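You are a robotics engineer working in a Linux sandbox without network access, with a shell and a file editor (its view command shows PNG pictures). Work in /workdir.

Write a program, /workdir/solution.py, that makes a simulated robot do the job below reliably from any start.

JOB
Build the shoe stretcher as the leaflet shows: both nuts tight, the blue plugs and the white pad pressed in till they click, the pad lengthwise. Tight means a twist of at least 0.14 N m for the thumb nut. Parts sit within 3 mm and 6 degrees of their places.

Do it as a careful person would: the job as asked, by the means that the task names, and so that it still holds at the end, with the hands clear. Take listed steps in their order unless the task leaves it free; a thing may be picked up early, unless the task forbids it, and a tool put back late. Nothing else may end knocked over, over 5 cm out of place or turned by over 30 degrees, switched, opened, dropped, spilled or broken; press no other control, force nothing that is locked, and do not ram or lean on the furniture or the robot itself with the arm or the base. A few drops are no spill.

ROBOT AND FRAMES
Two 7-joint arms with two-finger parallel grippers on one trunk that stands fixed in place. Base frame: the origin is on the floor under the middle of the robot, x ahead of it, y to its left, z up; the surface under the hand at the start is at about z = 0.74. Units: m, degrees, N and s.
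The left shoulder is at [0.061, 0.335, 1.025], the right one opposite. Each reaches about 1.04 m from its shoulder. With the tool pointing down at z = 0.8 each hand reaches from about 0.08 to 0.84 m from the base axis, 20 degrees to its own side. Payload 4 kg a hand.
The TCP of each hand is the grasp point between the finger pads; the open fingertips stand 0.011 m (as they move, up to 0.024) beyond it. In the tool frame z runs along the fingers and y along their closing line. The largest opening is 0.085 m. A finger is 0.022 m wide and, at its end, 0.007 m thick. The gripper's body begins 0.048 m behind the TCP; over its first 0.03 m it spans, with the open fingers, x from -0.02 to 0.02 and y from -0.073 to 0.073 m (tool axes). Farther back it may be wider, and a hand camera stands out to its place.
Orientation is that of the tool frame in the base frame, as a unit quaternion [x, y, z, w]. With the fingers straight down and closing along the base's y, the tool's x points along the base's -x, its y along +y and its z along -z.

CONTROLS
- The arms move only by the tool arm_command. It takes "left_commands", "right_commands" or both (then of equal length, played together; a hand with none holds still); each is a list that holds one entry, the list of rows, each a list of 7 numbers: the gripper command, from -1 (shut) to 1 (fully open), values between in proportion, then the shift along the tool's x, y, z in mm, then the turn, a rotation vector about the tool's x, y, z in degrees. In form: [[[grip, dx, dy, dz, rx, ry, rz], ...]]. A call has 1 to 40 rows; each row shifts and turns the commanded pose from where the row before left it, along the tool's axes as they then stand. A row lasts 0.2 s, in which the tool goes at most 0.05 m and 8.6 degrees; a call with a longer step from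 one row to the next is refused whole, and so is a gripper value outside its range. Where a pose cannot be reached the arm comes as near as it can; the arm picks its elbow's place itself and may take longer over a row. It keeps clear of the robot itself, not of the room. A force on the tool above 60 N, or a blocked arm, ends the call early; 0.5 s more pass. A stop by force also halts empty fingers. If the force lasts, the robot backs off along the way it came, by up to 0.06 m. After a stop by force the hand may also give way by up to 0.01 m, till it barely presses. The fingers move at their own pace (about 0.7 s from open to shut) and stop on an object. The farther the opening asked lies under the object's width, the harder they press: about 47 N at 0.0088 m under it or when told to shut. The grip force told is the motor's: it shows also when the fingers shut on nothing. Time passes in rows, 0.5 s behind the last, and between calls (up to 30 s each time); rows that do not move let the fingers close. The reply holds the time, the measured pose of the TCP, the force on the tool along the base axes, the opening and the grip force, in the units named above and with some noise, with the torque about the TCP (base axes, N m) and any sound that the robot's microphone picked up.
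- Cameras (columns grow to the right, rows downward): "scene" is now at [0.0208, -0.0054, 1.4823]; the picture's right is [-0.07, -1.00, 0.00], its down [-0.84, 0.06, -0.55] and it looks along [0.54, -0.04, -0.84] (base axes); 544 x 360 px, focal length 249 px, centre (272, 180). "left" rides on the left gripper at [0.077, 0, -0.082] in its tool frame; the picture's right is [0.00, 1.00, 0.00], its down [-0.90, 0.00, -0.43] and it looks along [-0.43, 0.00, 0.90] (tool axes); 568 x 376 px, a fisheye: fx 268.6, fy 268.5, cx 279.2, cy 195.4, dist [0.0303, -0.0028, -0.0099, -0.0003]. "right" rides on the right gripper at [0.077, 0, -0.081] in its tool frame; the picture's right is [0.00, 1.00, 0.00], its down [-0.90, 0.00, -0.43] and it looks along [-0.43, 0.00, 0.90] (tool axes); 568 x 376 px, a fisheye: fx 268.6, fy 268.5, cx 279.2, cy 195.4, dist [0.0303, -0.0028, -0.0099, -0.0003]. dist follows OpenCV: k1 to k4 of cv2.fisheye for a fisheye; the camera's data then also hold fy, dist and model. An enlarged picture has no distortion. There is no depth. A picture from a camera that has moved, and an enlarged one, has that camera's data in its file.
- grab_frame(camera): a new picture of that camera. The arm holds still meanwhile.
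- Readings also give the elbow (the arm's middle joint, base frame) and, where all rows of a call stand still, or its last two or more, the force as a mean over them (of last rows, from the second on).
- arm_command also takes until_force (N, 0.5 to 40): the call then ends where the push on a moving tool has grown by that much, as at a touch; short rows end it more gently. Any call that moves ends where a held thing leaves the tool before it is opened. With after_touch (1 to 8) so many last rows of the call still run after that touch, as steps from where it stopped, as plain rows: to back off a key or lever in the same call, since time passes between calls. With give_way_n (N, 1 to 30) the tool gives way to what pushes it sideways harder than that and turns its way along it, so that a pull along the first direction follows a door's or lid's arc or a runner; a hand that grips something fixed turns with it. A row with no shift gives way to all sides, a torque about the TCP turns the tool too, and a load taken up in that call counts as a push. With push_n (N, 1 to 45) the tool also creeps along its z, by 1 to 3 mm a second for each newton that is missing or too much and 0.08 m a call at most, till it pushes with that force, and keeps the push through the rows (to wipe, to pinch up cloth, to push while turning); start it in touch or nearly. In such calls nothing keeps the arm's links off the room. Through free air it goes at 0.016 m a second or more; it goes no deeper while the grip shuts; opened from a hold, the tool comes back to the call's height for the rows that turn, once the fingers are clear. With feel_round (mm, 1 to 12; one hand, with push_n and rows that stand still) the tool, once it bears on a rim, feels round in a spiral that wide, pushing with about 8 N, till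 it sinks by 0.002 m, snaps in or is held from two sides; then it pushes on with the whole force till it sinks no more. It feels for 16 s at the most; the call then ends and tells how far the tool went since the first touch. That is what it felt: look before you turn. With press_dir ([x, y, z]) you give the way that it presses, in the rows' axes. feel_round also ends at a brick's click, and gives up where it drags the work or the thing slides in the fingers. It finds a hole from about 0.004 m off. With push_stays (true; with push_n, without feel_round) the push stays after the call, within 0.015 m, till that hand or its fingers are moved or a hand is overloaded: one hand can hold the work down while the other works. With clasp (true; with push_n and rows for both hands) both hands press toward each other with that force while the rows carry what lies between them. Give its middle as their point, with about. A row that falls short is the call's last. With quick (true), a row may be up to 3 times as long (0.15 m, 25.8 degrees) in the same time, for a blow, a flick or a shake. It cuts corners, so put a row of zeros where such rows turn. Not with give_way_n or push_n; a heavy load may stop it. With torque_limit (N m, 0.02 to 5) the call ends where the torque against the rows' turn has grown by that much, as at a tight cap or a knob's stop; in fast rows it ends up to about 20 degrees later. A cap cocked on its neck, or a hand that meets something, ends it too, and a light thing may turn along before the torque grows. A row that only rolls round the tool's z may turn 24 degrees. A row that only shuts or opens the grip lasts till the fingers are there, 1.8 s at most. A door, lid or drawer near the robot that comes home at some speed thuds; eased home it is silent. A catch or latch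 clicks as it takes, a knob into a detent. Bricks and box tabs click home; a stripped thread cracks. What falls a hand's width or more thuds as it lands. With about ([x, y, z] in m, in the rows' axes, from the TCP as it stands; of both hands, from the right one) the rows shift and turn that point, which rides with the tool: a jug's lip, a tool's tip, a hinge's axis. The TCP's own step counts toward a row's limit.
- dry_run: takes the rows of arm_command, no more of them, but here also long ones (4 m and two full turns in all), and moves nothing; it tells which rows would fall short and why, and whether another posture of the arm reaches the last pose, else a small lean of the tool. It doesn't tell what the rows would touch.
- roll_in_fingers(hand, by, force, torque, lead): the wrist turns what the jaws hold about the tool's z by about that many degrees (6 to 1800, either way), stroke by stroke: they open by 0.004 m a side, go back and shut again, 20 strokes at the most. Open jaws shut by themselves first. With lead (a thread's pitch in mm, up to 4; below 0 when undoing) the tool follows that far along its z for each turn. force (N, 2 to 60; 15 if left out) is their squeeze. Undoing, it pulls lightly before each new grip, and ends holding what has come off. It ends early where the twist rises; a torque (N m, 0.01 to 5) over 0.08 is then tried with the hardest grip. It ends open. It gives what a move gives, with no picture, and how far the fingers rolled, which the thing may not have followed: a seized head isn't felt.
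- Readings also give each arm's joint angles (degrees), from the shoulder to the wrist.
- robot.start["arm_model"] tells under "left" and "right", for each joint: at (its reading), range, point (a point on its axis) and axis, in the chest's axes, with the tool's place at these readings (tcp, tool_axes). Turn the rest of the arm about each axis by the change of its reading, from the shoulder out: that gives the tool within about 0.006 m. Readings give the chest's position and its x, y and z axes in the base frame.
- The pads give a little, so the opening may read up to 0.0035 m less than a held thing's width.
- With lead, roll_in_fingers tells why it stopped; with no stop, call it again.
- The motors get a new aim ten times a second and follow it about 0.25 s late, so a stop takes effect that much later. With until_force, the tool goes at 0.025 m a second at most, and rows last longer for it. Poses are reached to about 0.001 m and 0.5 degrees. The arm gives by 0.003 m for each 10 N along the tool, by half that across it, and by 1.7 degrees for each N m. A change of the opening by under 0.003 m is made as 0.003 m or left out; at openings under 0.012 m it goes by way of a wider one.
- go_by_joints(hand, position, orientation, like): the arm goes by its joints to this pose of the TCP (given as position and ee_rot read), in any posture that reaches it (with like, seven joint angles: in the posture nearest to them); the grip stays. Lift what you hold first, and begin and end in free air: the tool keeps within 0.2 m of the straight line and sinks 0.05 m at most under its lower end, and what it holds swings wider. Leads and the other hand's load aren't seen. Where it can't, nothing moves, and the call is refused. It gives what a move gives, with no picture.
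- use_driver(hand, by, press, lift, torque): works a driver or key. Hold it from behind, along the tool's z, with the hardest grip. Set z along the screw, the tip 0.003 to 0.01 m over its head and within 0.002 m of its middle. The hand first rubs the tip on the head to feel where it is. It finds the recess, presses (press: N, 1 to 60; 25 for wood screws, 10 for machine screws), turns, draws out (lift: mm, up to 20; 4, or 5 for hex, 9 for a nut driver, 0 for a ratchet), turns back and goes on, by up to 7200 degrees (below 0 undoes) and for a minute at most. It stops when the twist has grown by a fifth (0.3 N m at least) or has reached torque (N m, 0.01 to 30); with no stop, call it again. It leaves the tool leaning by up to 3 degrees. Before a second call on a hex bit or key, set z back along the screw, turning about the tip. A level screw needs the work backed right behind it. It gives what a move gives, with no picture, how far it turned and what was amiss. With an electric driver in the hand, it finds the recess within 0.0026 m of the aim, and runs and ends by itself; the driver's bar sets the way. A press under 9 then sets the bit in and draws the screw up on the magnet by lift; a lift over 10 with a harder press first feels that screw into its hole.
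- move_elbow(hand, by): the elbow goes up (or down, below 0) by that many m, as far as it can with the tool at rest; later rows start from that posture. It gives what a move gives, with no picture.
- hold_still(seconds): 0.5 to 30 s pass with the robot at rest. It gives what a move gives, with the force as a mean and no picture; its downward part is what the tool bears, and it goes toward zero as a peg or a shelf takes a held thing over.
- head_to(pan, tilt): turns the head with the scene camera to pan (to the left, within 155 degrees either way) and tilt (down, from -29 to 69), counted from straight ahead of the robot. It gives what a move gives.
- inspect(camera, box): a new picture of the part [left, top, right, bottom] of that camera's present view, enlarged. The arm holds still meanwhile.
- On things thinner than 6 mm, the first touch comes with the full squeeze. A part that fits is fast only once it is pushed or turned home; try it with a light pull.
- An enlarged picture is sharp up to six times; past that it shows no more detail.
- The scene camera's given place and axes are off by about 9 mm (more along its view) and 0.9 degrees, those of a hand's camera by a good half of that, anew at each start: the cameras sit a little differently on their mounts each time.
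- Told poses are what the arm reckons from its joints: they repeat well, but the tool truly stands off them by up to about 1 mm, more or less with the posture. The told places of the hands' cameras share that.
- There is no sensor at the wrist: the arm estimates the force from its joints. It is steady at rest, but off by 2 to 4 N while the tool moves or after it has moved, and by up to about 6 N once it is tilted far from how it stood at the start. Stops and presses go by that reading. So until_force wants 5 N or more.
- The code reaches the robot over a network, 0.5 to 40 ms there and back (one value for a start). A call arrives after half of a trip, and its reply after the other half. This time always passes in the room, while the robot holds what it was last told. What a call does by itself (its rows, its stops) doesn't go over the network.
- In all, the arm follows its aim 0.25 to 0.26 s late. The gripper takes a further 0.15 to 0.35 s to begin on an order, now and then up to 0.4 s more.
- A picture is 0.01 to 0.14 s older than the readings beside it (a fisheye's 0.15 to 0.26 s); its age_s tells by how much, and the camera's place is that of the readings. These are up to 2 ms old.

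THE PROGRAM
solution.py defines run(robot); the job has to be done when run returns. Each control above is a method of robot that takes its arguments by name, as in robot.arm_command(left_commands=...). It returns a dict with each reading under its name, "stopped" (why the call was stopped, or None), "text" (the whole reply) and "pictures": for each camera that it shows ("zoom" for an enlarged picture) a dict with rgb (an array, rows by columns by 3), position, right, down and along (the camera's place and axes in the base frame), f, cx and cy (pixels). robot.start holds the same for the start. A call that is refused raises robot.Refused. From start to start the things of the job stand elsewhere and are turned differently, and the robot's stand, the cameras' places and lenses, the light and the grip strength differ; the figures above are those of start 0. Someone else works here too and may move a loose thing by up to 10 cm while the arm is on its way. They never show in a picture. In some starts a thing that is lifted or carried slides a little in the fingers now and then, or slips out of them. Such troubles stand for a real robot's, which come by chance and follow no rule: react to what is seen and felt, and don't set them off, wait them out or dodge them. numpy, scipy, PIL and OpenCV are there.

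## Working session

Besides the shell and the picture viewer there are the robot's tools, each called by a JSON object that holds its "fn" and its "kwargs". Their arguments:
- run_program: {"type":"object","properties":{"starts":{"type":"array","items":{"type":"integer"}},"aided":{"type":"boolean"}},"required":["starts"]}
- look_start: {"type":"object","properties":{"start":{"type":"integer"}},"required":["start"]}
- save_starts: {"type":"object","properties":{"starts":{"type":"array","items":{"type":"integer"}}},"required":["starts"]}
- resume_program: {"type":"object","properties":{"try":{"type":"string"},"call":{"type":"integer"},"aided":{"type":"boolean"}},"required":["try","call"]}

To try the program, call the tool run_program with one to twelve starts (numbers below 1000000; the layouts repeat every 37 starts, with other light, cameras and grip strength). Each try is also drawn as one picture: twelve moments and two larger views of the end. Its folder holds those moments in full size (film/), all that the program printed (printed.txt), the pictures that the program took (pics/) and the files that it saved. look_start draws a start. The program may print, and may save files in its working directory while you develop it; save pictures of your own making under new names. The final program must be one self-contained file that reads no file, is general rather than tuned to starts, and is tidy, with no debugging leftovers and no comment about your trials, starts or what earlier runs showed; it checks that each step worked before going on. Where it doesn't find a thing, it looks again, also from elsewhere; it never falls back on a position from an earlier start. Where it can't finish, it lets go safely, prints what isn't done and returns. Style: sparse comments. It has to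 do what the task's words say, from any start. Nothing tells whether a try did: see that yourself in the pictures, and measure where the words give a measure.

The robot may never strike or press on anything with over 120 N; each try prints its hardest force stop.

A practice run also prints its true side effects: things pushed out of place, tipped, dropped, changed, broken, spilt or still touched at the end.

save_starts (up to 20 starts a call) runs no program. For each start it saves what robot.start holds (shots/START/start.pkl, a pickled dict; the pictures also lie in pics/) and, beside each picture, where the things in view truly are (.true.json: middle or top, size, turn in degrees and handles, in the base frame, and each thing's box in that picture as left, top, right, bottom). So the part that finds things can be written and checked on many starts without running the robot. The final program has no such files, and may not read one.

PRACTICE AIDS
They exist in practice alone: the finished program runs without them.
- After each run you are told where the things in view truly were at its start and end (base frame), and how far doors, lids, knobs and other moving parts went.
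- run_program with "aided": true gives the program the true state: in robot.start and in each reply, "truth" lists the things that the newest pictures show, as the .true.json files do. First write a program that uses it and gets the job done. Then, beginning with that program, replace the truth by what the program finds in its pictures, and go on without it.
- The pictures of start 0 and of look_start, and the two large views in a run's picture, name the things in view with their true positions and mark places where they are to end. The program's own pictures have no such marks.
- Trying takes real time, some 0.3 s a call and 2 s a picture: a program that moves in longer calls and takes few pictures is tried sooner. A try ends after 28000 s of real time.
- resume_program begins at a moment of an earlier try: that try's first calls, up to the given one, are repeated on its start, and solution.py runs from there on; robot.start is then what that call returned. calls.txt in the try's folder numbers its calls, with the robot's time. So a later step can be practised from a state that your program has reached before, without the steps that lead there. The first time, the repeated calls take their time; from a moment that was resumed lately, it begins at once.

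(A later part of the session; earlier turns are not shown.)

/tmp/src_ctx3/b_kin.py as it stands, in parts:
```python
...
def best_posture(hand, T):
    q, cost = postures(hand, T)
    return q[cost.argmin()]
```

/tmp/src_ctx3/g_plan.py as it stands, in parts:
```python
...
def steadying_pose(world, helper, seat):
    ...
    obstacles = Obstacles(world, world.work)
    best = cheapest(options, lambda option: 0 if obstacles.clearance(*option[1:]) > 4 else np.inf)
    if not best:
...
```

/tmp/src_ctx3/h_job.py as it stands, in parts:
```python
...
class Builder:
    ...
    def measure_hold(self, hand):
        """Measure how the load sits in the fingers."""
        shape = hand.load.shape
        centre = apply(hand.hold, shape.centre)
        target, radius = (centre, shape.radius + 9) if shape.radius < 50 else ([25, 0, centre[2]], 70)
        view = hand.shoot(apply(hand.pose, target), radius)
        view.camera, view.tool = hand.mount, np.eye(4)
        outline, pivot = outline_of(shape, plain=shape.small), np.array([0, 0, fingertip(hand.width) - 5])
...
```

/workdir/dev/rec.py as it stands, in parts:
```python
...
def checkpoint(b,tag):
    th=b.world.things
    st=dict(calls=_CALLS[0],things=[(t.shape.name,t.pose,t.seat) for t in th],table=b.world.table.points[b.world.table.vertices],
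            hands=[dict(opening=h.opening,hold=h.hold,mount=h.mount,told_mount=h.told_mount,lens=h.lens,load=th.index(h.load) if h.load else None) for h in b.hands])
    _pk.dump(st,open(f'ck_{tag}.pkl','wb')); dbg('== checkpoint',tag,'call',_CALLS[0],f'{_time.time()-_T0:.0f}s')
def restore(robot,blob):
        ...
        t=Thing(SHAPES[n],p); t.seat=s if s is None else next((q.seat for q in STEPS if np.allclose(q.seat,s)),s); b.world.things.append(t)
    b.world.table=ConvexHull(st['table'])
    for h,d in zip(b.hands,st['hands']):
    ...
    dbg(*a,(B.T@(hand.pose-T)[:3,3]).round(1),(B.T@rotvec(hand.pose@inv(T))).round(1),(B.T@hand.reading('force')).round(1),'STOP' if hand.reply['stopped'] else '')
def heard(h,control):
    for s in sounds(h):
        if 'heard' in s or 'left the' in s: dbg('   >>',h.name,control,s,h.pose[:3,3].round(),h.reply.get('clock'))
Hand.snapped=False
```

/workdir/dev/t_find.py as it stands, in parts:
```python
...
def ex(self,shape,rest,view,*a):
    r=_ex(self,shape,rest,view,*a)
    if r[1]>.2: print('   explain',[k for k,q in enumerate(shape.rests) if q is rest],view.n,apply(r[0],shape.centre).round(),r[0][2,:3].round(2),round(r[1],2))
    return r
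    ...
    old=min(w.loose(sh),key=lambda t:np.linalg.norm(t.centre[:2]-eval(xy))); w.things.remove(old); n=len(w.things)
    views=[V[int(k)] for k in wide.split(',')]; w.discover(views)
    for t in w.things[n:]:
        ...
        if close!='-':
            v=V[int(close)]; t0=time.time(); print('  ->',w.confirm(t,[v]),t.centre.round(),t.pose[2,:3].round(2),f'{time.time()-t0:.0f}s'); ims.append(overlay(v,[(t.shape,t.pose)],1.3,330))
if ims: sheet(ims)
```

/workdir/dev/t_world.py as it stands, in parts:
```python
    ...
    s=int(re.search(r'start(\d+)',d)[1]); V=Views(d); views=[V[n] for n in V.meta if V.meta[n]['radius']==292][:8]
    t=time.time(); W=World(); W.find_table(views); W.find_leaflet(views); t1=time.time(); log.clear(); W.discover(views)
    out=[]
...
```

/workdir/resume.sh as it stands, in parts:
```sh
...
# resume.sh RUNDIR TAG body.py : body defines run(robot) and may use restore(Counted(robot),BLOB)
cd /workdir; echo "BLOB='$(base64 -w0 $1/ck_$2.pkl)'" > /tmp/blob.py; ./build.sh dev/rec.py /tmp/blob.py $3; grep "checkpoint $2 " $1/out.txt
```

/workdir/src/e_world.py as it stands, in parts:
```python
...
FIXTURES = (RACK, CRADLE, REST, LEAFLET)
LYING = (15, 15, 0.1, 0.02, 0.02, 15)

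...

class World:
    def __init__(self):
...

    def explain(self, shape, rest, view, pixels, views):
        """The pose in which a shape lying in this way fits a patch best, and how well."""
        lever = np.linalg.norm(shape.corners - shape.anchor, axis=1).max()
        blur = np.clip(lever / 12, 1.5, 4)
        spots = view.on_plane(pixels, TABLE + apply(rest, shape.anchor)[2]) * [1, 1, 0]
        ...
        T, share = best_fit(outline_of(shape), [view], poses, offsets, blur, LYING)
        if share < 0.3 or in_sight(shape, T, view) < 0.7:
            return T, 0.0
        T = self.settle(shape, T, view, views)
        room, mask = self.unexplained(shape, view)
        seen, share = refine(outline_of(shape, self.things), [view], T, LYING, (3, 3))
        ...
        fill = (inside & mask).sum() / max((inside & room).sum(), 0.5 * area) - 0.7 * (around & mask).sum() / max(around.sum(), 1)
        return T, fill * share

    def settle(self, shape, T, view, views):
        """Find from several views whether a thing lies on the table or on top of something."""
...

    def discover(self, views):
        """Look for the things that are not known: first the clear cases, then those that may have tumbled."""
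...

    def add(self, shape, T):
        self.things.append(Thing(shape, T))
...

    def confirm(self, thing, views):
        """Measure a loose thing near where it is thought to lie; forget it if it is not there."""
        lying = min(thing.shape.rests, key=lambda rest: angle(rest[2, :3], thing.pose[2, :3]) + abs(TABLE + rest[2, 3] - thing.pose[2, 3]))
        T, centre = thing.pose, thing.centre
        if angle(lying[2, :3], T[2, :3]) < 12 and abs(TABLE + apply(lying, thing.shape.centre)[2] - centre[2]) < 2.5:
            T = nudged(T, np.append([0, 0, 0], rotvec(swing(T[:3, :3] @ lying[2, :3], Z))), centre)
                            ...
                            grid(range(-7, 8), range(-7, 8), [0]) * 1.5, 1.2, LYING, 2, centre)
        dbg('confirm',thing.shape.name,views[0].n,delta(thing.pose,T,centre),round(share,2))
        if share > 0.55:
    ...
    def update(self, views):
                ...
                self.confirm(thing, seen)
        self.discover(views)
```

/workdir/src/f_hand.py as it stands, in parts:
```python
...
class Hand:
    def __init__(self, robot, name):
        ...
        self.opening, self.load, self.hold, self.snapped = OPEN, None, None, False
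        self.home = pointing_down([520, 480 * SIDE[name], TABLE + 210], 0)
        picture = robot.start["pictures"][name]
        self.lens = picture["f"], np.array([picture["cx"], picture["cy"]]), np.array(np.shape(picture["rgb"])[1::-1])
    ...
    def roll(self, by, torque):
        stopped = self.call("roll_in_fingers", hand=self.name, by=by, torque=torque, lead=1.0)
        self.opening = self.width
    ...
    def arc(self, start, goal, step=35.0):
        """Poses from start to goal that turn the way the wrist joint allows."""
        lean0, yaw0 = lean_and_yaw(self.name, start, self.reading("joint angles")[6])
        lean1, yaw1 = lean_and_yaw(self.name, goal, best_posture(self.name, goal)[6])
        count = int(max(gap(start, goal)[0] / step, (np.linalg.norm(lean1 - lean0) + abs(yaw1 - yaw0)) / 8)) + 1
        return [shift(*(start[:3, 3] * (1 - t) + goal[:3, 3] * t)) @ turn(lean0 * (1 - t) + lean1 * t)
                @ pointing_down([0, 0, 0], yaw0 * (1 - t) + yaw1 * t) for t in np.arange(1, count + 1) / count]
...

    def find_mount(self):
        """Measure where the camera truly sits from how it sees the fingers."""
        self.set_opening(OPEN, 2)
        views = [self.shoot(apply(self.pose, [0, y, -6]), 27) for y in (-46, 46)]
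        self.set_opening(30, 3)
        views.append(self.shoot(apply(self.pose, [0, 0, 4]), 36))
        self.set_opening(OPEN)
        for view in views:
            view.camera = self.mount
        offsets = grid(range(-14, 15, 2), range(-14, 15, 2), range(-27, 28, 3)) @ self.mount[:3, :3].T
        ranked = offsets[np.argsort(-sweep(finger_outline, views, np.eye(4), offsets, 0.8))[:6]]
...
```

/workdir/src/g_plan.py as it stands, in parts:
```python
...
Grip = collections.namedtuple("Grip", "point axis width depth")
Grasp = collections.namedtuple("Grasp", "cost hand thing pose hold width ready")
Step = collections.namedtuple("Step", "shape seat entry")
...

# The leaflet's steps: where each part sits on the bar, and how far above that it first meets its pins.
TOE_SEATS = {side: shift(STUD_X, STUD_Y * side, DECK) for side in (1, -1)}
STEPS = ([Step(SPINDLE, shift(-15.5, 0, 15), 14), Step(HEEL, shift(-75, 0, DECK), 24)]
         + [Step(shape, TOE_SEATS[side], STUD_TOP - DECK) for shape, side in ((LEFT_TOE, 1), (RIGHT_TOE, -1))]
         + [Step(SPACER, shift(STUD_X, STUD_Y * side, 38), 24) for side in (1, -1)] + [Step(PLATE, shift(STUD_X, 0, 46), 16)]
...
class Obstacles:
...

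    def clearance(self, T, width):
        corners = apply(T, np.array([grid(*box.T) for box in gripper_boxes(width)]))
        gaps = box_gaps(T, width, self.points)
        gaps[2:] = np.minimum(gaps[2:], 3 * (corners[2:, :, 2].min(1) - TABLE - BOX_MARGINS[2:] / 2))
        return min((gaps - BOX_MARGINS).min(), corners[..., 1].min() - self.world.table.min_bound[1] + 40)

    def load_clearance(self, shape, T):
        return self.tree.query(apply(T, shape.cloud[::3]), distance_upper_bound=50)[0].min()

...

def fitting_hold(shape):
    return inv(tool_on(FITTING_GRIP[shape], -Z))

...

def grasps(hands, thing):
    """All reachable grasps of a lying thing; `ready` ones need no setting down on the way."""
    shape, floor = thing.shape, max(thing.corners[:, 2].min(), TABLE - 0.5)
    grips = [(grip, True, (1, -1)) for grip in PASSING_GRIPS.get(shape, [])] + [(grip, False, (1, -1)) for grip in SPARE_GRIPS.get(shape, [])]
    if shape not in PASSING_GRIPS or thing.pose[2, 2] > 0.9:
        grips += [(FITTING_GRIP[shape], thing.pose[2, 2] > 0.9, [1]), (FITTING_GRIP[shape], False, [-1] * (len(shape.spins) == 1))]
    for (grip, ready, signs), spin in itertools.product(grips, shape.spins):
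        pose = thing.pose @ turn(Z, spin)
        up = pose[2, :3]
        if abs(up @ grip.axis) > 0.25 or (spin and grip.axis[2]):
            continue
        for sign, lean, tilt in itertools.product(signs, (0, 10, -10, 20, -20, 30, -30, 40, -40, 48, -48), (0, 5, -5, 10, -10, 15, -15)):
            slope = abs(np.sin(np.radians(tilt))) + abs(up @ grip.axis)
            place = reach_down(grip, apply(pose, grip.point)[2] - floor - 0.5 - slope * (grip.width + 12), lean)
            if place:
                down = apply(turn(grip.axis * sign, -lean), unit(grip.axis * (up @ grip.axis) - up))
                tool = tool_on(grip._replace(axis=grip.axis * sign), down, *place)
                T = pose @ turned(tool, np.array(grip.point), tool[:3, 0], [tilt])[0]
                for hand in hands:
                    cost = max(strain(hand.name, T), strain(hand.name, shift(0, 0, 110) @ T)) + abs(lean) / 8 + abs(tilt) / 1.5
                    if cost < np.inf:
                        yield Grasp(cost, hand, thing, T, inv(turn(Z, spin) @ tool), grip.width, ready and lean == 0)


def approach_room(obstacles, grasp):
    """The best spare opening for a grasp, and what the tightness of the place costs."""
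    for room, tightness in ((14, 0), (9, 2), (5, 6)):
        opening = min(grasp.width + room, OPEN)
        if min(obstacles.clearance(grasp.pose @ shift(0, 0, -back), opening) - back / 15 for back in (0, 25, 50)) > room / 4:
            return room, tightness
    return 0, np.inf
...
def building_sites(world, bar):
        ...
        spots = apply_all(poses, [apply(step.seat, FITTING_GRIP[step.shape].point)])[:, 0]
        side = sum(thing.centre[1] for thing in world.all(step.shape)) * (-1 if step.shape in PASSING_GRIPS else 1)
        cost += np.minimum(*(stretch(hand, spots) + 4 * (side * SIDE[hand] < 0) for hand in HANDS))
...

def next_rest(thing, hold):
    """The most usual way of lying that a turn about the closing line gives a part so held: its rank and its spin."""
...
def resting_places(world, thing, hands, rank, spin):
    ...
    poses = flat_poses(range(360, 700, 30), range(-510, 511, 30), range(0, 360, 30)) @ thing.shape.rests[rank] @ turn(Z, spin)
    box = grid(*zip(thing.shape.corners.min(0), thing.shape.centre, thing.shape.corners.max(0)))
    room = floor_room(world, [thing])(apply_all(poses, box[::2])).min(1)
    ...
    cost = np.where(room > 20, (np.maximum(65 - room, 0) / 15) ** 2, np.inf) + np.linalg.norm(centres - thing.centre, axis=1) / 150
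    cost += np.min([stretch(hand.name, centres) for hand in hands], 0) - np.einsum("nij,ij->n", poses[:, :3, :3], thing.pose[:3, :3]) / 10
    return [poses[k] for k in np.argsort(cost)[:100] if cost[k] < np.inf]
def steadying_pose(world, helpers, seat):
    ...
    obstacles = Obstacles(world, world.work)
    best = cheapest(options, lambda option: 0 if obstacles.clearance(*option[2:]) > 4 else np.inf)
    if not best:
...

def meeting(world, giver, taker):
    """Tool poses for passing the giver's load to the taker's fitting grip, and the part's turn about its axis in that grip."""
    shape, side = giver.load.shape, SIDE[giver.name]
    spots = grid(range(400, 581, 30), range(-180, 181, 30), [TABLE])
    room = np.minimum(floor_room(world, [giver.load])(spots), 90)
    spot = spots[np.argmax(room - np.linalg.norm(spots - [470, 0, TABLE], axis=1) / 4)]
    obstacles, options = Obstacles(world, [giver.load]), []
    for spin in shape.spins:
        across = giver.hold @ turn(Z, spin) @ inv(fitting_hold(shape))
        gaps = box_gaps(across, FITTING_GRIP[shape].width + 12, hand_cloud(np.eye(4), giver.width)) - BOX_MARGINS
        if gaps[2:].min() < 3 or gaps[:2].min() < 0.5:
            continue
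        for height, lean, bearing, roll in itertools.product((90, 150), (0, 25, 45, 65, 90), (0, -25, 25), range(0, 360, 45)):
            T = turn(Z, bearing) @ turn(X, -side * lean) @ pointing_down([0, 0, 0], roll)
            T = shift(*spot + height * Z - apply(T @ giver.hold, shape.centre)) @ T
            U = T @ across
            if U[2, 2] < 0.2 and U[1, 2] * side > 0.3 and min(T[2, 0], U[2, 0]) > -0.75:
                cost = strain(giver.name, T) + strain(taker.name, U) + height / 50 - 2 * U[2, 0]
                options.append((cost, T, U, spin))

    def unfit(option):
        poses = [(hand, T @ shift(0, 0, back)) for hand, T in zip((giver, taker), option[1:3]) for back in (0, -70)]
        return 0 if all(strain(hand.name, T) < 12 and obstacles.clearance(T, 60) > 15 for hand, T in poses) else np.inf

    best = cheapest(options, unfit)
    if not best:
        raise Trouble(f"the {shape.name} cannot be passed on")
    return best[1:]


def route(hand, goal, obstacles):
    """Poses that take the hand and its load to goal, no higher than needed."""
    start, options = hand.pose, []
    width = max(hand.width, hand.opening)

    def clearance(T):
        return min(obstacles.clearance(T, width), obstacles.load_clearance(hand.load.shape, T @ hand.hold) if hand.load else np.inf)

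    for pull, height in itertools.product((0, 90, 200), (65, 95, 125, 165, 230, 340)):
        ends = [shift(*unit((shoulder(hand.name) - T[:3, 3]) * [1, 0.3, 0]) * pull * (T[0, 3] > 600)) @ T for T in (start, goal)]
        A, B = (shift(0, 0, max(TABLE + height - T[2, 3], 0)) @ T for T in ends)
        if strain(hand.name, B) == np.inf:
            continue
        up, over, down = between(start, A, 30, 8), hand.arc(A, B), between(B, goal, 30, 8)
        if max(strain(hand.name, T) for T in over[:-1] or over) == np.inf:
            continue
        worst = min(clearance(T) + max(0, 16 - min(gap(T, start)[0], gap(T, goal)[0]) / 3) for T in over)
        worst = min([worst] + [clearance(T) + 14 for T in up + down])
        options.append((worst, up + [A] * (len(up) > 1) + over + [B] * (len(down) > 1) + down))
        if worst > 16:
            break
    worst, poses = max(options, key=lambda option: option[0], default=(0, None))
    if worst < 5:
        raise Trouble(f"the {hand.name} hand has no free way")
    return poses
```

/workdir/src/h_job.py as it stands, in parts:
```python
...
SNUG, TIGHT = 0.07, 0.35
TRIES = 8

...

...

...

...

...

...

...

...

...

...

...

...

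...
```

```bash
cd /workdir
cp -r src src_v1 && python3 - <<'E'
exec(open('dev/ed.py').read())
sub('b_kin.py','''    return q[cost.argmin()]
''','''    return q[cost.argmin()]


def outer_elbow(T):
    """The y out to which the right arm may swing its elbow at this tool pose."""
    q = postures("right", T)[0]
    swivel = min(20 + 48 * T[1, 2] + 0.2 * max(q[len(q) // 2, 6], 0), 70)
    return shoulder("right")[1] + UPPER_ARM * np.sin(np.radians(q[np.searchsorted(SWIVELS, swivel), :2])).prod()
''')
# ---- world
sub('e_world.py','LYING = (15, 15, 0.1, 0.02, 0.02, 15)','LYING, PROPPED = (15, 15, 0.1, 0.02, 0.02, 15), (15, 15, 5, 5, 5, 15)')
span('e_world.py','    def explain(','        if share < 0.3 or','''    def explain(self, shape, rest, view, pixels, views):
        """The pose in which a shape lying in this way fits a patch best, and how well."""
        T, share = lay(outline_of(shape), shape, rest, view, view.on_plane(pixels, TABLE + apply(rest, shape.anchor)[2]))
''')
sub('e_world.py','        T = self.settle(shape, T, view, views)\n','        T = settle(outline_of(shape, self.things), shape, T, view, views)[0]\n')
span('e_world.py','    def settle(','    def discover(','')
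sub('e_world.py','class World:','''def lay(outline, shape, rest, view, spots):
    """The best fit of a shape that lies on the table in this way, with its anchor over one of the spots."""
    lever = np.linalg.norm(shape.corners - shape.anchor, axis=1).max()
    blur = np.clip(lever / 12, 1.5, 4)
    middle = spots.mean(0)
    offsets = np.unique(((spots - middle) / blur).round(), axis=0) * blur
    span = 360 / len(shape.spins) if abs(rest[2, 2]) > 0.9 else 360
    poses = [shift(*middle[:2], TABLE) @ turn(Z, yaw) @ rest for yaw in np.arange(0, span, np.degrees(2 * blur / lever))]
    return best_fit(outline, [view], poses, offsets[np.argsort(np.linalg.norm(offsets, axis=1))[:500]], blur, LYING)


def settle(outline, shape, T, view, views):
    """Fit a thing flat on the table, or on top of something, or tilted, where that is clearly better."""
    anchor = apply(T, shape.anchor)
    ray = view.eye - anchor
    views = [other for other in views if other is view or in_sight(shape, T, other) > 0.5]
    raised = best_fit(outline, views, [T], np.outer(np.arange(0, 56, 2), ray / ray[2]), 2, (15, 15, 5, 0.02, 0.02, 15))
    fits = [(*refine(outline, views, T, LYING), 0), (*raised, 0.15 if raised[0][2, 3] > T[2, 3] + 3 else 1)]
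    for start in (T, raised[0]) if not shape.small or len(views) == 1 else ():
        fits.append((*refine(outline, views, start, PROPPED, (6, 4, 3, 2, 1, 0.7), anchor), 0.2))
    return max(((U, share - doubt) for U, share, doubt in fits if apply(U, shape.corners)[:, 2].min() > TABLE - 3 or not doubt),
               key=lambda fit: fit[1])


class World:''')
sub('e_world.py','''    def confirm(self, thing, views):
        """Measure a loose thing near where it is thought to lie; forget it if it is not there."""
        lying = min(thing.shape.rests,''','''    def confirm(self, thing, views, close=False):
        """Measure a loose thing near where it is thought to lie, from close by in all ways that it can lie; forget it if it is gone."""
        shape, outline = thing.shape, outline_of(thing.shape, self.others(thing))
        lying = min(shape.rests,''')
span('e_world.py','        if angle(lying[2, :3], T[2, :3]) < 12',"        dbg('confirm'",'''        if angle(lying[2, :3], T[2, :3]) < 12 and abs(TABLE + apply(lying, shape.centre)[2] - centre[2]) < 2.5:
            T = nudged(T, np.append([0, 0, 0], rotvec(swing(T[:3, :3] @ lying[2, :3], Z))), centre)
            T[2, 3] = TABLE + lying[2, 3]
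        nearby = grid(range(-7, 8), range(-7, 8), [0]) * 1.5
        T, share = best_fit(outline, views, turned(T, centre, Z, np.arange(-3, 4) * min(100 / shape.radius, 10)), nearby, 1.2, LYING, 2, centre)
        dbg('  as thought',round(share,2))
        for rest in shape.rests if close and share < 0.92 else ():
            spot = views[0].on_plane(views[0].project(apply(thing.pose, shape.anchor)), TABLE + apply(rest, shape.anchor)[2])
            U, other = settle(outline, shape, lay(outline, shape, rest, views[0], spot + nearby)[0], views[0], views)
            if other > share + 0.04 and in_sight(shape, U, views[0]) > 0.5:
                T, share = U, other
''')
# ---- hand
sub('f_hand.py','        self.home = pointing_down([520, 480 * SIDE[name], TABLE + 210], 0)\n','        self.home, self.bias = pointing_down([520, 440 * SIDE[name], TABLE + 210], 0), np.zeros(2)\n',
'''        """Poses from start to goal that turn the way the wrist joint allows."""''','''        """Poses from start to goal that turn the way the wrist joint allows, and lean only near the end that needs it."""''',
'''        count = int(max(gap(start, goal)[0] / step, (np.linalg.norm(lean1 - lean0) + abs(yaw1 - yaw0)) / 8)) + 1
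        return [shift(*(start[:3, 3] * (1 - t) + goal[:3, 3] * t)) @ turn(lean0 * (1 - t) + lean1 * t)''',
'''        lead = np.clip((np.linalg.norm(lean1) - np.linalg.norm(lean0)) / 80, -1, 1)
        count = int(max(gap(start, goal)[0] * (1 + abs(lead)) / step, (np.linalg.norm(lean1 - lean0) + abs(yaw1 - yaw0)) / 8)) + 1
        return [shift(*(start + (goal - start) * t * (1 + lead * (1 - t)))[:3, 3]) @ turn(lean0 * (1 - t) + lean1 * t)''',
'''    def find_mount(self):''','''    def shoot_ahead(self, target, radius):
        """The same with the target and the view in the tool's frame."""
        view = self.shoot(apply(self.pose, target), radius)
        view.camera, view.tool = self.mount, np.eye(4)
        return view

    def find_mount(self):''',
'[self.shoot(apply(self.pose, [0, y, -6]), 27) for','[self.shoot_ahead([0, y, -6], 27) for',
'self.shoot(apply(self.pose, [0, 0, 4]), 36))','self.shoot_ahead([0, 0, 4], 36))',
'''        for view in views:
            view.camera = self.mount
''','',
'torque=torque, lead=1.0)','torque=torque, lead=float(np.sign(by)))')
# ---- plan
span('g_plan.py','Grasp = collections','# The leaflet','''Grasp = collections.namedtuple("Grasp", "cost hand thing pose hold width use")
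Step = collections.namedtuple("Step", "shape seat entry")

# The grip by which a part is fitted, from above.
FITTING_GRIP = {BAR: Grip((STUD_X, 0, 42), Y, 54, 20), SPINDLE: Grip((-25, 0, 0), Y, 8, 8), HEEL: Grip((2, 0, 27), Y, 55.7, 10),
                LEFT_TOE: Grip((58, 3.5, 17), Y, 39, 6), RIGHT_TOE: Grip((58, -3.5, 17), Y, 39, 6),
                SPACER: Grip((0, 0, 6.5), Y, 16, 5.5), PLATE: Grip((0, 0, 4.3), X, 22, 3.7), NUT: Grip((0, 0, 9), Y, 21.5, 7),
                PLUG: Grip((0, 0, 6), Y, 16, 4.5), PAD: Grip((0, 0, 6), Y, 19, 3.7)}

# A part that lies the wrong way up is turned over by passing it from one of these grips to the other hand.
GIVING_GRIPS = {PLUG: [Grip((0, 0, -12), Y, 5, 10.5)], PAD: [Grip((0, 0, -12), axis, 5, 10.5) for axis in (X, Y)],
                NUT: [Grip((0, 0, -8), Y, 14, 11.3)],
                **{toe: [Grip((x, 2.5 * side, 17), axis, width, 6) for x in (20, 96) for axis, width in ((Y, 37), (Z, 34))]
                   for toe, side in zip(TOES, (1, -1))}}
TAKING_GRIP = FITTING_GRIP | {NUT: FITTING_GRIP[NUT]._replace(depth=3.5)}

# These serve only to carry a part to a better place.
SPARE_GRIPS = {SPINDLE: [Grip((x, 0, 0), Y, 8, 6) for x in (-55, 10, 45)], HEEL: [Grip((-2.5, 0, 22), X, 58, 6), Grip((0, 0, 23), Z, 46, 5)],
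               PLATE: [Grip((0, 0, 4.3), Y, 70, 3.7)], PLUG: [Grip((0, 0, 4), Y, 16, 6), Grip((0, 0, 2), Z, 22, 6)],
               PAD: [Grip((0, 0, 4), X, 34, 5), Grip((0, 0, 4), Y, 19, 5)]}
PUSH_FITS = PLUG, PAD

''')
sub('g_plan.py','for shape, side in ((LEFT_TOE, 1), (RIGHT_TOE, -1))]','for shape, side in zip(TOES, (1, -1))]',
'''    def clearance(self, T, width):
''','''    def clearance(self, hand, T, width):
        """How far a hand keeps from the things, the table and the wall along the table's right edge."""
''',
'''        return min((gaps - BOX_MARGINS).min(), corners[..., 1].min() - self.world.table.min_bound[1] + 40)''',
'''        outermost = min(corners[..., 1].min() + 20, outer_elbow(T) - 20 if hand.name == "right" else 0)
        return min((gaps - BOX_MARGINS).min(), outermost - self.world.table.min_bound[1])''',
'''def fitting_hold(shape):
    return inv(tool_on(FITTING_GRIP[shape], -Z))''','''def fitting_hold(shape, grips=FITTING_GRIP):
    return inv(tool_on(grips[shape], -Z))''',
'obstacles.clearance(grasp.pose @','obstacles.clearance(grasp.hand, grasp.pose @',
'(-1 if step.shape in PASSING_GRIPS else 1)','(-1 if step.shape in PUSH_FITS else 1)',
'obstacles.clearance(*option[2:])','obstacles.clearance(*option[1:])',
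'min(obstacles.clearance(T, width), obst','min(obstacles.clearance(hand, T, width), obst')
span('g_plan.py','def grasps(','def approach_room','''def grasps(hands, thing):
    """All reachable grasps of a lying thing, each with its use: to fit it, to pass it on or only to carry it."""
    shape, floor, upright = thing.shape, max(thing.corners[:, 2].min(), TABLE - 0.5), thing.pose[2, 2] > 0.9
    grips = [(grip, "carry" if upright else "pass", (1, -1)) for grip in GIVING_GRIPS.get(shape, [])]
    grips += [(grip, "carry", (1, -1)) for grip in SPARE_GRIPS.get(shape, [])]
    if shape not in PUSH_FITS or upright:
        grips += [(FITTING_GRIP[shape], "fit" if upright else "carry", [1]), (FITTING_GRIP[shape], "carry", [-1] * (len(shape.spins) == 1))]
    for (grip, use, signs), spin in itertools.product(grips, shape.spins):
        pose = thing.pose @ turn(Z, spin)
        up, on_stem = pose[2, :3], grip.point[2] < 0
        if abs(up @ grip.axis) > 0.5 or (spin and grip.axis[2]):
            continue
        leans = [0] if on_stem else (0, 10, -10, 20, -20, 30, -30, 40, -40, 48, -48)
        for sign, lean, tilt in itertools.product(signs, leans, (0, 5, -5, 10, -10, 15, -15)):
            drop = abs(np.sin(np.radians(tilt))) * (grip.width + 12) + abs(up @ grip.axis) * (grip.width / 2 + 14)
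            if not (place := reach_down(grip, apply(pose, grip.point)[2] - floor - 0.7 - drop, lean)):
                continue
            down = apply(turn(grip.axis * sign, -lean), unit(grip.axis * (up @ grip.axis) - up))
            square = tool_on(grip._replace(axis=grip.axis * sign), down, *place)
            tool = turned(square, np.array(grip.point), square[:3, 0], [tilt])[0]
            # A tilted grasp stays tilted, unless the part is round about that axis.
            true = tilt == 0 or shape is SPINDLE or (on_stem and abs(up[2]) < 0.2 and shape is not PAD)
            T, hold = pose @ tool, inv(turn(Z, spin) @ (square if true else tool))
            for hand in hands:
                cost = max(strain(hand.name, T), strain(hand.name, shift(0, 0, 110) @ T)) + abs(lean) / 8 + abs(tilt) / 1.5
                if cost < np.inf:
                    yield Grasp(cost, hand, thing, T, hold, grip.width, use if true and lean == 0 else "carry")


''')
span('g_plan.py','def next_rest(','    box = grid(*zip','''def next_rest(shape, hold):
    """The most usual way of lying into which a hand that leans about its closing line can put a part: its rank and its spin."""
    options = [(rank, up @ hold[2, :3], spin) for rank, rest in enumerate(shape.rests) for spin in shape.spins
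               for up in [(rest @ turn(Z, spin))[2, :3]] if abs(up @ hold[1, :3]) < 0.35 and (rank or shape is not SPINDLE)]
    return min((option for option in options if option[1] < -0.55), default=(None, 0, 0))[::2]


def resting_places(world, thing, hands, rest):
    """Free places for a part where one of these hands can take it from above, the best first."""
    poses = flat_poses(range(360, 700, 30), range(-510, 511, 30), range(0, 360, 30)) @ rest
''')
sub('g_plan.py','''    cost += np.min([stretch(hand.name, centres)''','''    cost += np.maximum(world.table.min_bound[1] + 250 - centres[:, 1], 0) / 20
    cost += np.min([stretch(hand.name, centres)''')
span('g_plan.py','def meeting(','def route(','''def meeting(world, giver, taker):
    """Tool poses for passing the giver's load to the taker, and the part's turn about its axis in the taker's grip."""
    shape, side = giver.load.shape, SIDE[giver.name]
    middle = np.array([480, max(world.table.min_bound[1] + 770, 0), TABLE])
    spots = middle + grid(range(-60, 121, 30), range(-60, 91, 30), [0])
    room = np.minimum(floor_room(world, [giver.load])(spots), 90)
    spot = spots[np.argmax(room - np.linalg.norm(spots - middle, axis=1) / 4)]
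    obstacles, options = Obstacles(world, [giver.load]), []
    for spin in shape.spins:
        across = giver.hold @ turn(Z, spin) @ inv(fitting_hold(shape, TAKING_GRIP))
        gaps = box_gaps(across, TAKING_GRIP[shape].width + 12, hand_cloud(np.eye(4), giver.width)) - BOX_MARGINS
        if gaps[2:].min() < 2 or gaps[:2].min() < 0.5:
            continue
        for place, height, lean, bearing, roll in itertools.product((spot, middle), (90, 150), (0, 25, 45, 65, 90), (0, -25, 25), range(0, 360, 45)):
            T = turn(Z, bearing) @ turn(X, -side * lean) @ pointing_down([0, 0, 0], roll)
            T = shift(*place + height * Z - apply(T @ giver.hold, shape.centre)) @ T
            U = T @ across
            if U[2, 2] < 0.2 and U[1, 2] * side > 0.3 and min(T[2, 0], U[2, 0]) > -0.75:
                cost = strain(giver.name, T) + strain(taker.name, U) + height / 50 - 2 * U[2, 0] + 2 * (place is middle)
                options.append((cost + 2 * max(T[1, 2], U[1, 2]), T, U, spin))

    def unfit(option):
        poses = [(hand, T @ shift(0, 0, back)) for hand, T in zip((giver, taker), option[1:3]) for back in (0, -70)]
        load = option[1] @ giver.hold
        free = min(obstacles.load_clearance(shape, load), apply(load, shape.corners)[:, 2].min() - TABLE) > 25
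        return 0 if free and all(strain(hand.name, T) < 12 and obstacles.clearance(hand, T, 60) > 15 for hand, T in poses) else np.inf

    best = cheapest(options, unfit)
    if not best:
        raise Trouble(f"the {shape.name} cannot be passed on")
    return best[1:]


''')
span('g_plan.py','    def clearance(T):','',"""    def clearance(T):
        room = obstacles.clearance(hand, T, width)
        return min(room, obstacles.load_clearance(hand.load.shape, T @ hand.hold)) if hand.load else room

    for pull, height in itertools.product((0, 90, 200), (65, 95, 125, 165, 230, 340)):
        ends = [shift(*unit((shoulder(hand.name) - T[:3, 3]) * [1, 0.3, 0]) * pull * (T[0, 3] > 600)) @ T for T in (start, goal)]
        A, B = (shift(0, 0, max(TABLE + height - T[2, 3], 0)) @ T for T in ends)
        if strain(hand.name, B) == np.inf:
            continue
        up, over, down = between(start, A, 30, 8), hand.arc(A, B), between(B, goal, 30, 8)
        awkward = np.mean([strain(hand.name, T) == np.inf for T in over])
        worst = min(clearance(T) + max(0, 16 - min(gap(T, start)[0], gap(T, goal)[0]) / 3) for T in over)
        worst = min([worst] + [clearance(T) + 14 for T in up + down])
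        options.append((min(worst - 15, 8 - 3 * awkward) if awkward else worst, up + [A] * (len(up) > 1) + over + [B] * (len(down) > 1) + down))
        if options[-1][0] > 16:
            break
    worst, poses = max(options, key=lambda option: option[0], default=(0, None))
    if worst < 5:
        raise Trouble(f"the {hand.name} hand has no free way")
    return poses

""")
sub('g_plan.py','''        return self.tree.query(apply(T, shape.cloud[::3]), distance_upper_bound=50)[0].min()''',
'''        points = apply(T, shape.cloud[::3])
        return min(self.tree.query(points, distance_upper_bound=50)[0].min(), 1.5 * (points[:, 2].min() - TABLE))''',
'''        load = option[1] @ giver.hold
        free = min(obstacles.load_clearance(shape, load), apply(load, shape.corners)[:, 2].min() - TABLE) > 25
''','''        free = obstacles.load_clearance(shape, option[1] @ giver.hold) > 25
''')
E
```

```text
(no output)
```

```bash
cd /workdir && python3 - <<'E'
exec(open('dev/ed.py').read())
sub('e_world.py','''        T, share = best_fit(outline, views, turned(T, centre, Z, np.arange(-3, 4) * min(100 / shape.radius, 10)), nearby, 1.2, LYING, 2, centre)
''','''        yaws = [0] if shape.spins is ROUND and abs(T[2, 2]) > 0.9 else np.arange(-3, 4) * min(100 / shape.radius, 10)
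        T, share = best_fit(outline, views, turned(T, centre, Z, yaws), nearby, 1.2, LYING, 2, centre)
''',
'''fits a patch best, and how well."""''','''fits a patch best, how well, and how well in all views."""''',
'''            return T, 0.0
        T = settle(outline_of(shape, self.things), shape, T, view, views)[0]''','''            return T, 0.0, 0.0
        T, agreement = settle(outline_of(shape, self.things), shape, T, view, views)''',
'return T, fill * share','return T, fill * share, agreement',
'''        self.discover(views)
''','''        self.discover(views, tumbled=True)
''')
span('e_world.py','    def discover(','    def add(','''    def discover(self, views, tumbled):
        """Look for the things that are not known: the clear cases only, or in all ways that they can lie."""
        for shape in self.missing():
            fits = (self.explain(shape, rest, view, pixels, views) + (rest is shape.rests[0],)
                    for _, view, pixels in self.patches(shape, views) for rest in shape.rests[:None if tumbled else 1])
            for T, score, _, _ in sorted(fits, key=lambda fit: -fit[1] - 0.7 * fit[2] - 0.1 * fit[3]) if tumbled else fits:
                apart = all(np.linalg.norm(apply(T, shape.centre) - thing.centre) > 12 for thing in self.things)
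                if apart and score > (0.5 if tumbled else 0.75):
                    self.add(shape, T)
                if shape not in self.missing():
                    break

''')
sub('h_job.py','TRIES = 8','TRIES = 12','(-2.6, 0), (0, 1.3), (0, -1.3))','''(-2.6, 0), (0.7, 1.3), (-0.7, -1.3), (-0.7, 1.3), (0.7, -1.3))

# Where the fingertips push a part home, and their opening.
PRESSING = {SPINDLE: ((-25, 0, 4), 0), HEEL: ((2, 0, 46), 0), LEFT_TOE: ((24, 0, 34), 0), RIGHT_TOE: ((24, 0, 34), 0),
            SPACER: ((0, 0, 8), 11), PLATE: ((0, 0, 4.8), 0), PLUG: ((0, 0, 13), 0), PAD: ((0, 0, 14.5), 0)}''',
'        self.searches = 0\n','        self.searches, self.attempt = 0, 1\n        self.offers, self.chance = itertools.cycle(OFFERS), np.random.default_rng(0)\n',
'((730, 450, 0), (730, 150, 0), (450, 150, -15), (450, 450, -15))','((730, 440, 0), (730, 150, 0), (450, 150, -15), (450, 440, -15))',
'obstacles.clearance(option[2], OPEN)','obstacles.clearance(*option[1:], OPEN)',
'self.world.confirm(thing, [view]):','self.world.confirm(thing, [view], close=True):',
'''        centre = apply(before, shape.centre)
        target, radius = (centre, shape.radius + 9) if shape.radius < 50 else ([25, 0, centre[2]], 70)
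        view = hand.shoot(apply(hand.pose, target), radius)
        view.camera, view.tool = hand.mount, np.eye(4)
''','''        view = look_ahead(hand, shape, before)
        if shape.small and in_sight(shape, before, view) < 0.3:
            return 0.0
''',
'class Builder:','''def look_ahead(hand, shape, pose):
    """A picture, in the tool's frame, of a part between or before the fingers."""
    centre = apply(pose, shape.centre)
    return hand.shoot_ahead(centre, shape.radius + 10) if shape.radius < 50 else hand.shoot_ahead([25, 0, centre[2]], 70)


class Builder:''',
'(step.shape not in PASSING_GRIPS or part','(step.shape not in PUSH_FITS or part',
'T, share = high if high[1] > low[1] + 0.15 else low','T, share = high if high[1] > low[1] + (0.15 if thing.fast else 0.05) else low',
'''        self.look_at(hand, thing)
        grasp = grasp''','''        self.look_at(hand, thing)
        if gap(before, thing.pose)[1] > 30 or angle(before[2, :3], thing.pose[2, :3]) > 12:
            raise Trouble(f"the {thing.shape.name} lies otherwise than thought")
        grasp = grasp''','grasp.ready,room','grasp.use,room',
'''        self.put_down(hand, resting_places(self.world, hand.load, takers, *next_rest(hand.load, hand.hold)))
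''','''        shape = hand.load.shape
        rank, spin = next_rest(shape, hand.hold)
        rest = shape.lying_on(hand.hold[2, :3]) if rank is None else shape.rests[rank] @ turn(Z, spin)
        self.put_down(hand, resting_places(self.world, hand.load, takers, rest))
''',
'obstacles.clearance(T, min(width + 14, OPEN))','obstacles.clearance(hand, T, min(width + 14, OPEN))',
'self.plan_grasp([bar], lambda grasp: False, lambda *_: sites)','self.plan_grasp([bar], [], lambda *_: sites)',
'hand.lower(seated[2, 3] + 6)','hand.lower(seated[2, 3] + 8)',
'''            try:
                if attempt > 1:''','''            try:
                self.attempt = attempt
                if attempt > 1:''',
"                dbg('!! TROUBLE',attempt,trouble,_CALLS[0])\n","                dbg('!! TROUBLE',attempt,trouble,_CALLS[0])\n                checkpoint(self,f't{_CALLS[0]}')\n",
'''            self.world.discover(views)
''','''            for tumbled in (False, True):
                self.world.discover(views, tumbled)
''',
'''                    self.park(hand)
                return
''','''                    self.park(hand)
                return
        for hand in self.hands:
            if hand.load:
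                with contextlib.suppress(Trouble, self.robot.Refused):
                    hand.rise(TABLE - hand.level, 5, until_force=8)
                    hand.release(14)
                    hand.rise(100)
''')
span('h_job.py','    def plan_grasp(','    def seat_poses(','''    def plan_grasp(self, things, fitters, places):
        """The best grasp of one of these things that gets it to a fitter, or else to a better place or way of lying."""
        shape, obstacles = things[0].shape, {thing: Obstacles(self.world, [thing]) for thing in things}
        options = []
        for grasp in (grasp for thing in things for grasp in grasps(self.hands, thing)):
            cost = grasp.cost + self.chance.uniform(0, 3 * max(self.attempt - 2, 0))
            if grasp.use == "pass" and shape not in PUSH_FITS:
                options.append(grasp._replace(cost=cost + 20))
            elif grasp.use != "carry" and (grasp.hand if grasp.use == "fit" else self.other(grasp.hand)) in fitters:
                options.append(grasp._replace(cost=cost))
            else:
                options.append(grasp._replace(cost=cost + 12, use="carry"))

        @functools.cache
        def places_for(thing, rank, spin):
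            return [] if rank is None else places(thing, shape.rests[rank] @ turn(Z, spin))

        def extra_cost(grasp):
            cost = approach_room(obstacles[grasp.thing], grasp)[1]
            if cost < np.inf and grasp.use == "carry":
                rank, spin = next_rest(shape, grasp.hold)
                place = self.first_place(grasp.hand, grasp.hold, grasp.width, places_for(grasp.thing, rank, spin), obstacles[grasp.thing])
                return np.inf if place is None else cost + 15 * rank
            return cost

        grasp = cheapest(options, extra_cost)
        if not grasp:
            raise Trouble(f"no grasp reaches the {shape.name}", things[0])
        return grasp

''')
span('h_job.py','    def fetch(','    def place_bar(','''    def fetch(self, step):
        """Get a part for this step into a hand that can fit it."""
        shape = step.shape
        fitters = [hand for hand in self.hands if any(self.seat_poses(hand, step, fitting_hold(shape)))]
        takers = [self.other(hand) for hand in fitters] if shape in PUSH_FITS else fitters
        if not self.world.loose(shape):
            raise Trouble(f"the {shape.name} was not found")
        for _ in range(5):
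            grasp = self.plan_grasp(self.world.loose(shape), fitters, lambda thing, rest: resting_places(self.world, thing, takers, rest))
            self.pick(grasp)
            hand = self.pass_over(grasp.hand) if grasp.use == "pass" else grasp.hand
            if grasp.use == "fit" or (grasp.use == "pass" and shape in PUSH_FITS):
                return hand
            self.put_aside(hand, takers)
        raise Trouble(f"the {shape.name} cannot be taken the right way")

    def pass_over(self, giver):
        taker, thing, shape = self.other(giver), giver.load, giver.load.shape
        width, hold = TAKING_GRIP[shape].width, fitting_hold(shape, TAKING_GRIP)
        T, _, spin = meeting(self.world, giver, taker)
        self.travel(giver, T)
        self.measure_hold(giver)
        thing.pose = thing.pose @ turn(Z, spin)
        taker.opening = width + 30
        self.travel(taker, thing.pose @ inv(hold) @ shift(0, 0, -70), alone=False)
        taker.move(thing.pose @ inv(hold) @ shift(0, 0, -22 if shape.small else -35), 15, 3)
        expected = inv(taker.pose) @ thing.pose
        fingers = Shape("fingers", None, [block(*box.T) for box in gripper_boxes(giver.width)[:6]])
        outline = outline_of(shape, [Thing(fingers, inv(taker.pose) @ giver.pose)], shape.small)
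        poses = turned(expected, expected[:3, 3], Z, [0] if shape.spins is ROUND else range(-12, 13, 3))
        seen, share = best_fit(outline, [look_ahead(taker, shape, expected)], poses, grid(range(-7, 8), range(-7, 8), [0]), 0.7,
                               (0.7, 0.7, 0.7, 0.3, 0.3, 0.3 if shape.spins is ROUND else 3))
        dbg('pass',_N[0],delta(expected,seen),round(share,2),T[:3,2].round(1),taker.pose[:3,2].round(1))
        if share < 0.45:
            raise Trouble(f"the {shape.name} has turned in the fingers")
        goal = taker.pose @ seen @ inv(hold)
        taker.opening = width + 12
        taker.move(goal @ shift(0, 0, (inv(goal) @ taker.pose)[2, 3]), settle=1)
        taker.move(goal, 4, 2, until_force=9)
        if gap(taker.pose, goal)[0] > 3:
            raise Trouble(f"the fingers met something before the {shape.name}")
        taker.grasp(thing, goal, hold, width)
        dbg('both',taker.width,giver.width,taker.reading('force'),delta(goal,taker.pose))
        giver.release(16)
        giver.move(giver.pose @ shift(0, 0, -70), 15)
        return taker

''')
span('h_job.py','    def enter(','    def slide_down(','''    def offer(self, hand, step, seated):
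        """Try the load on its pins or in its socket; tells whether it went on."""
        hand.close_in(shift(0, 0, step.entry + 2) @ seated)
        hand.snapped = False
        hand.spiral(1.4, 3, 4.5)
        level = hand.level
        if step.shape in PUSH_FITS:
            return hand.press(16) or hand.level < level - 1
        return self.sinks_to(hand, seated[2, 3] + step.entry - 8, 5.3)

    def enter(self, hand, step):
        """Offer the load with one aim after another till it goes on; returns the tool's pose for the seated part."""
        for count in range(len(OFFERS)):
            if count % 3 == 0 or step.shape in TOES:
                seated = self.aim(hand, step)
            offset = next(self.offers)
            T = seated @ shift(*hand.bias + offset)
            dbg('aimed',offset,hand.bias)
            if self.offer(hand, step, T):
                hand.bias, self.offers = np.clip(hand.bias + np.divide(offset, 2), -1.3, 1.3), itertools.cycle(OFFERS)
                return T
            hand.rise(T[2, 3] + step.entry + 10 - hand.level, 5, 1)
        raise Trouble(f"the {step.shape.name} does not go on")

''')
sub('h_job.py','''        for _ in range(3):
            _, seat = self.hover(''','''        for _ in range(3):
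            if angle(hand.hold[:3, 2], -Z) > 20:
                raise Trouble(f"the {step.shape.name} has tilted in the fingers")
            _, seat = self.hover(''')
span('h_job.py','    def mount(','    # ---- the whole','''    def mount(self, step):
        hand = self.fetch(step)
        thing = hand.load
        seated = self.enter(hand, step)
        if step.shape in PUSH_FITS:
            hand.press(23, 30, 38, 45)
            hand.release(5)
            thing.fast = hand.snapped
        elif step.shape is not NUT:
            self.slide_down(hand, step, seated)
        hand.load, thing.seat = None, step.seat
        self.world.put_work(self.bar.pose)
        if step.shape is NUT:
            self.run_down(hand, thing)
        hand.rise(50, settle=2)
        return hand

    def press_home(self, hand, thing, height):
        """Push a part down with the fingertips and feel whether it is home."""
        point, opening = PRESSING[thing.shape]
        T = pointing_down(apply(thing.pose, point) + fingertip(opening) * Z, heading(hand.pose[:3, 0]))
        hand.snapped = False
        hand.set_opening(opening, 2)
        hand.move(shift(0, 0, hand.level - T[2, 3]) @ T)
        hand.move(shift(0, 0, height - 1) @ T, 4, 1, until_force=9)
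        thing.fast = hand.press(*((20, 32, 45) if thing.shape in PUSH_FITS else (12, 16)))
        height = hand.level - T[2, 3]
        dbg('pressed',thing.shape.name,round(height,1),thing.fast)
        hand.rise(50)
        if abs(height) > 2.8 and not thing.fast:
            thing.pose, thing.seat = shift(0, 0, max(height, 0)) @ thing.pose, None
            raise Trouble(f"the {thing.shape.name} does not go home", thing if height < 0 else None)

    def screw_home(self, hand, step, height):
        """Make sure that a nut is snug on the plate; take it off again if it does not get there."""
        nut = self.world.on_seat(step.seat)
        if height > 3 or not nut.fast:
            self.reach(hand, step, height + 1)
            self.run_down(hand, nut)
            hand.rise(50, settle=2)
            height = self.measure_height(hand, step)
        if height > 3 or not nut.fast:
            self.reach(hand, step, height)
            nut.fast = False
            if any(hand.roll(-1080, TIGHT) for _ in range(3)) and hand.width < FITTING_GRIP[NUT].width + 2:
                nut.seat = None
                hand.grasp(nut, hand.pose, fitting_hold(NUT), FITTING_GRIP[NUT].width)
            raise Trouble("the thumb nut does not run down")

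    def fit(self, step):
        hand = self.visit(self.hands, step) if self.world.on_seat(step.seat) else self.mount(step)
        thing, height = self.world.on_seat(step.seat), self.measure_height(hand, step)
        if step.shape is NUT:
            self.screw_home(hand, step, height)
            self.tighten(hand, step)
        elif not thing.fast and (height > 2 or step.shape in TOES + PUSH_FITS):
            self.press_home(hand, thing, height)

''')
sub('dev/rec.py',"if 'heard' in s or 'left the' in s:","if 'heard' in s or 'left the' in s or 'leant' in s:",
"def heard(h,control):\n","def heard(h,control):\n    if h.reply['stopped'] and not any(k in h.reply['stopped'] for k in ('touch','twist','asked')): dbg('   >> STOP',h.name,_CALLS[0],h.reply['stopped'])\n",
"things=[(t.shape.name,t.pose,t.seat) for t in th],","things=[(t.shape.name,t.pose,t.seat) for t in th],fast=[t.fast for t in th],poses=[(h.pose,h.width,h.reading('joint angles')) for h in b.hands],",
"[520, 480 * SIDE","[520, 440 * SIDE","Hand.snapped=False","Hand.snapped=False; Hand.bias=np.zeros(2)",
"    b.world.table=ConvexHull","    for t,f in zip(b.world.things,st.get('fast',[])): t.fast=f\n    b.world.table=ConvexHull",
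"dbg('== checkpoint',tag,'call',_CALLS[0],f'{_time.time()-_T0:.0f}s')","str(tag)[0]=='t' or dbg('== checkpoint',tag,'call',_CALLS[0],f'{_time.time()-_T0:.0f}s')")
sub('dev/t_find.py','w.discover(views)','w.discover(views,True)','w.confirm(t,[v])','w.confirm(t,[v],True)','round(r[1],2))','round(r[1],2),round(r[2],2))')
sub('dev/t_world.py','W.discover(views)','W.discover(views,False); W.discover(views,True)')
E
./build.sh dev/rec.py; python3 dev/lint.py u; V=1 python3 dev/t_find.py 033_start7 3 RIGHT_TOE 611,-295 33,34 35  033_start2 7 NUT 821,211 79,80 81 033_start4 12 PAD 700,-120 23,24 95;  python3 dev/t_find.py 033_start7 3 RIGHT_TOE 611,-295 36,37 54 033_start7 3 RIGHT_TOE 611,-295 55,56 54
```

```text
1893 solution.py
unused ['TOE_SEATS', 'restore', 'run', 'side', 'side_view'] []
   explain [1] 33 [ 510. -102.  759.] [-0. -1.  0.] 0.63 0.54
   explain [2] 33 [508. -99. 762.] [-0.07  0.99 -0.11] 0.95 0.57
   explain [3] 33 [508. -99. 762.] [-0.06  0.99 -0.11] 0.98 0.57
   explain [4] 33 [ 511. -104.  757.] [ 0. -0. -1.] 0.36 0.34
   explain [1] 34 [ 513. -101.  759.] [-0. -1. -0.] 0.29 0.47
   explain [2] 34 [508. -99. 762.] [-0.07  0.99 -0.11] 0.54 0.59
   explain [3] 34 [508. -99. 762.] [-0.07  0.99 -0.11] 0.53 0.57
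   explain [4] 34 [ 482. -107.  757.] [-0.  0. -1.] 0.31 0.38
runs/033_start7 right toe half [508. -99. 762.] [-0.06  0.99 -0.11] 4s
     as thought 0.48
   confirm right toe half 35 [ -10.84   -2.87   14.8  -157.76  -62.98  -11.  ] 0.55
  -> False [508. -99. 762.] [-0.06  0.99 -0.11] 1s
   explain [0] 79 [701. 228. 746.] [ 0. -0.  1.] 0.85 0.82
   explain [2] 79 [701. 228. 746.] [-0. -0. -1.] 0.91 0.95
   explain [0] 80 [701. 228. 746.] [-0.  0.  1.] 0.85 0.85
   explain [2] 80 [701. 228. 746.] [-0. -0. -1.] 0.9 0.97
   explain [0] 79 [749.   2. 746.] [ 0. -0.  1.] 0.94 0.95
   explain [1] 79 [751.  -5. 751.] [-1. -0. -0.] 0.36 0.7
   explain [2] 79 [750.  -0. 746.] [ 0.  0. -1.] 0.86 0.88
   explain [0] 80 [749.   2. 746.] [-0. -0.  1.] 0.93 0.95
   explain [1] 80 [751.  -5. 751.] [-1. -0.  0.] 0.45 0.77
   explain [2] 80 [750.   0. 746.] [-0.  0. -1.] 0.7 0.87
   explain [2] 80 [744. 284. 746.] [ 0. -0. -1.] 0.23 0.44
runs/033_start2 thumb nut [749.   2. 746.] [ 0. -0.  1.] 1s
     as thought 0.0
   confirm thumb nut 81 [-10.5  -10.5    0.09   0.     0.    -0.  ] 0.0
  -> False [749.   2. 746.] [ 0. -0.  1.] 0s
   explain [0] 24 [ 703. -122.  752.] [ 0. -0. -1.] 0.95 1.0
   explain [1] 24 [ 700. -123.  750.] [ 0. -1.  0.] 0.61 0.68
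   explain [2] 24 [ 702. -122.  749.] [-0.   -0.74  0.67] 0.94 0.98
   explain [0] 23 [ 703. -122.  752.] [ 0.  0. -1.] 0.98 1.0
   explain [1] 23 [ 700. -123.  750.] [ 0. -1.  0.] 0.54 0.67
   explain [2] 23 [ 705. -121.  749.] [ 0.   -0.74  0.67] 0.97 0.92
   explain [0] 24 [584. 335. 752.] [-0. -0. -1.] 0.36 0.61
   explain [1] 24 [586. 337. 750.] [ 0. -1.  0.] 0.31 0.55
   explain [2] 24 [584. 334. 749.] [-0.   -0.74  0.67] 0.4 0.65
   explain [0] 24 [816. 176. 752.] [-0.  0. -1.] 0.52 0.57
   explain [1] 24 [819. 178. 750.] [ 0. -1.  0.] 0.38 0.47
   explain [2] 24 [814. 175. 749.] [-0.   -0.74  0.67] 0.45 0.41
   explain [0] 23 [816. 176. 752.] [-0.  0. -1.] 0.32 0.55
   explain [1] 23 [812. 175. 749.] [-0. -1.  0.] 0.45 0.55
   explain [2] 23 [813. 175. 749.] [-0.   -0.74  0.67] 0.44 0.46
runs/033_start4 instep pad [ 703. -122.  752.] [ 0.  0. -1.] 3s
     as thought 1.0
   confirm instep pad 95 [ 1.37  3.16 -0.05 -0.    0.   -1.36] 1.0
  -> True [ 704. -119.  752.] [-0.  0. -1.] 0s
runs/033_start7 right toe half [ 505. -100.  762.] [-0.07  0.97 -0.24] 3s
     as thought 0.77
   confirm right toe half 54 [ 2.61  0.31 -0.06  0.    0.   -0.19] 0.77
  -> True [ 508. -100.  762.] [-0.07  0.97 -0.24] 1s
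runs/033_start7 right toe half [516. -93. 772.] [ 0. -1.  0.] 4s
     as thought 0.55
   confirm right toe half 54 [-11.99  -4.78 -13.12 -65.32 163.     0.01] 0.63
  -> True [504. -97. 759.] [-0.08  1.   -0.  ] 1s
```

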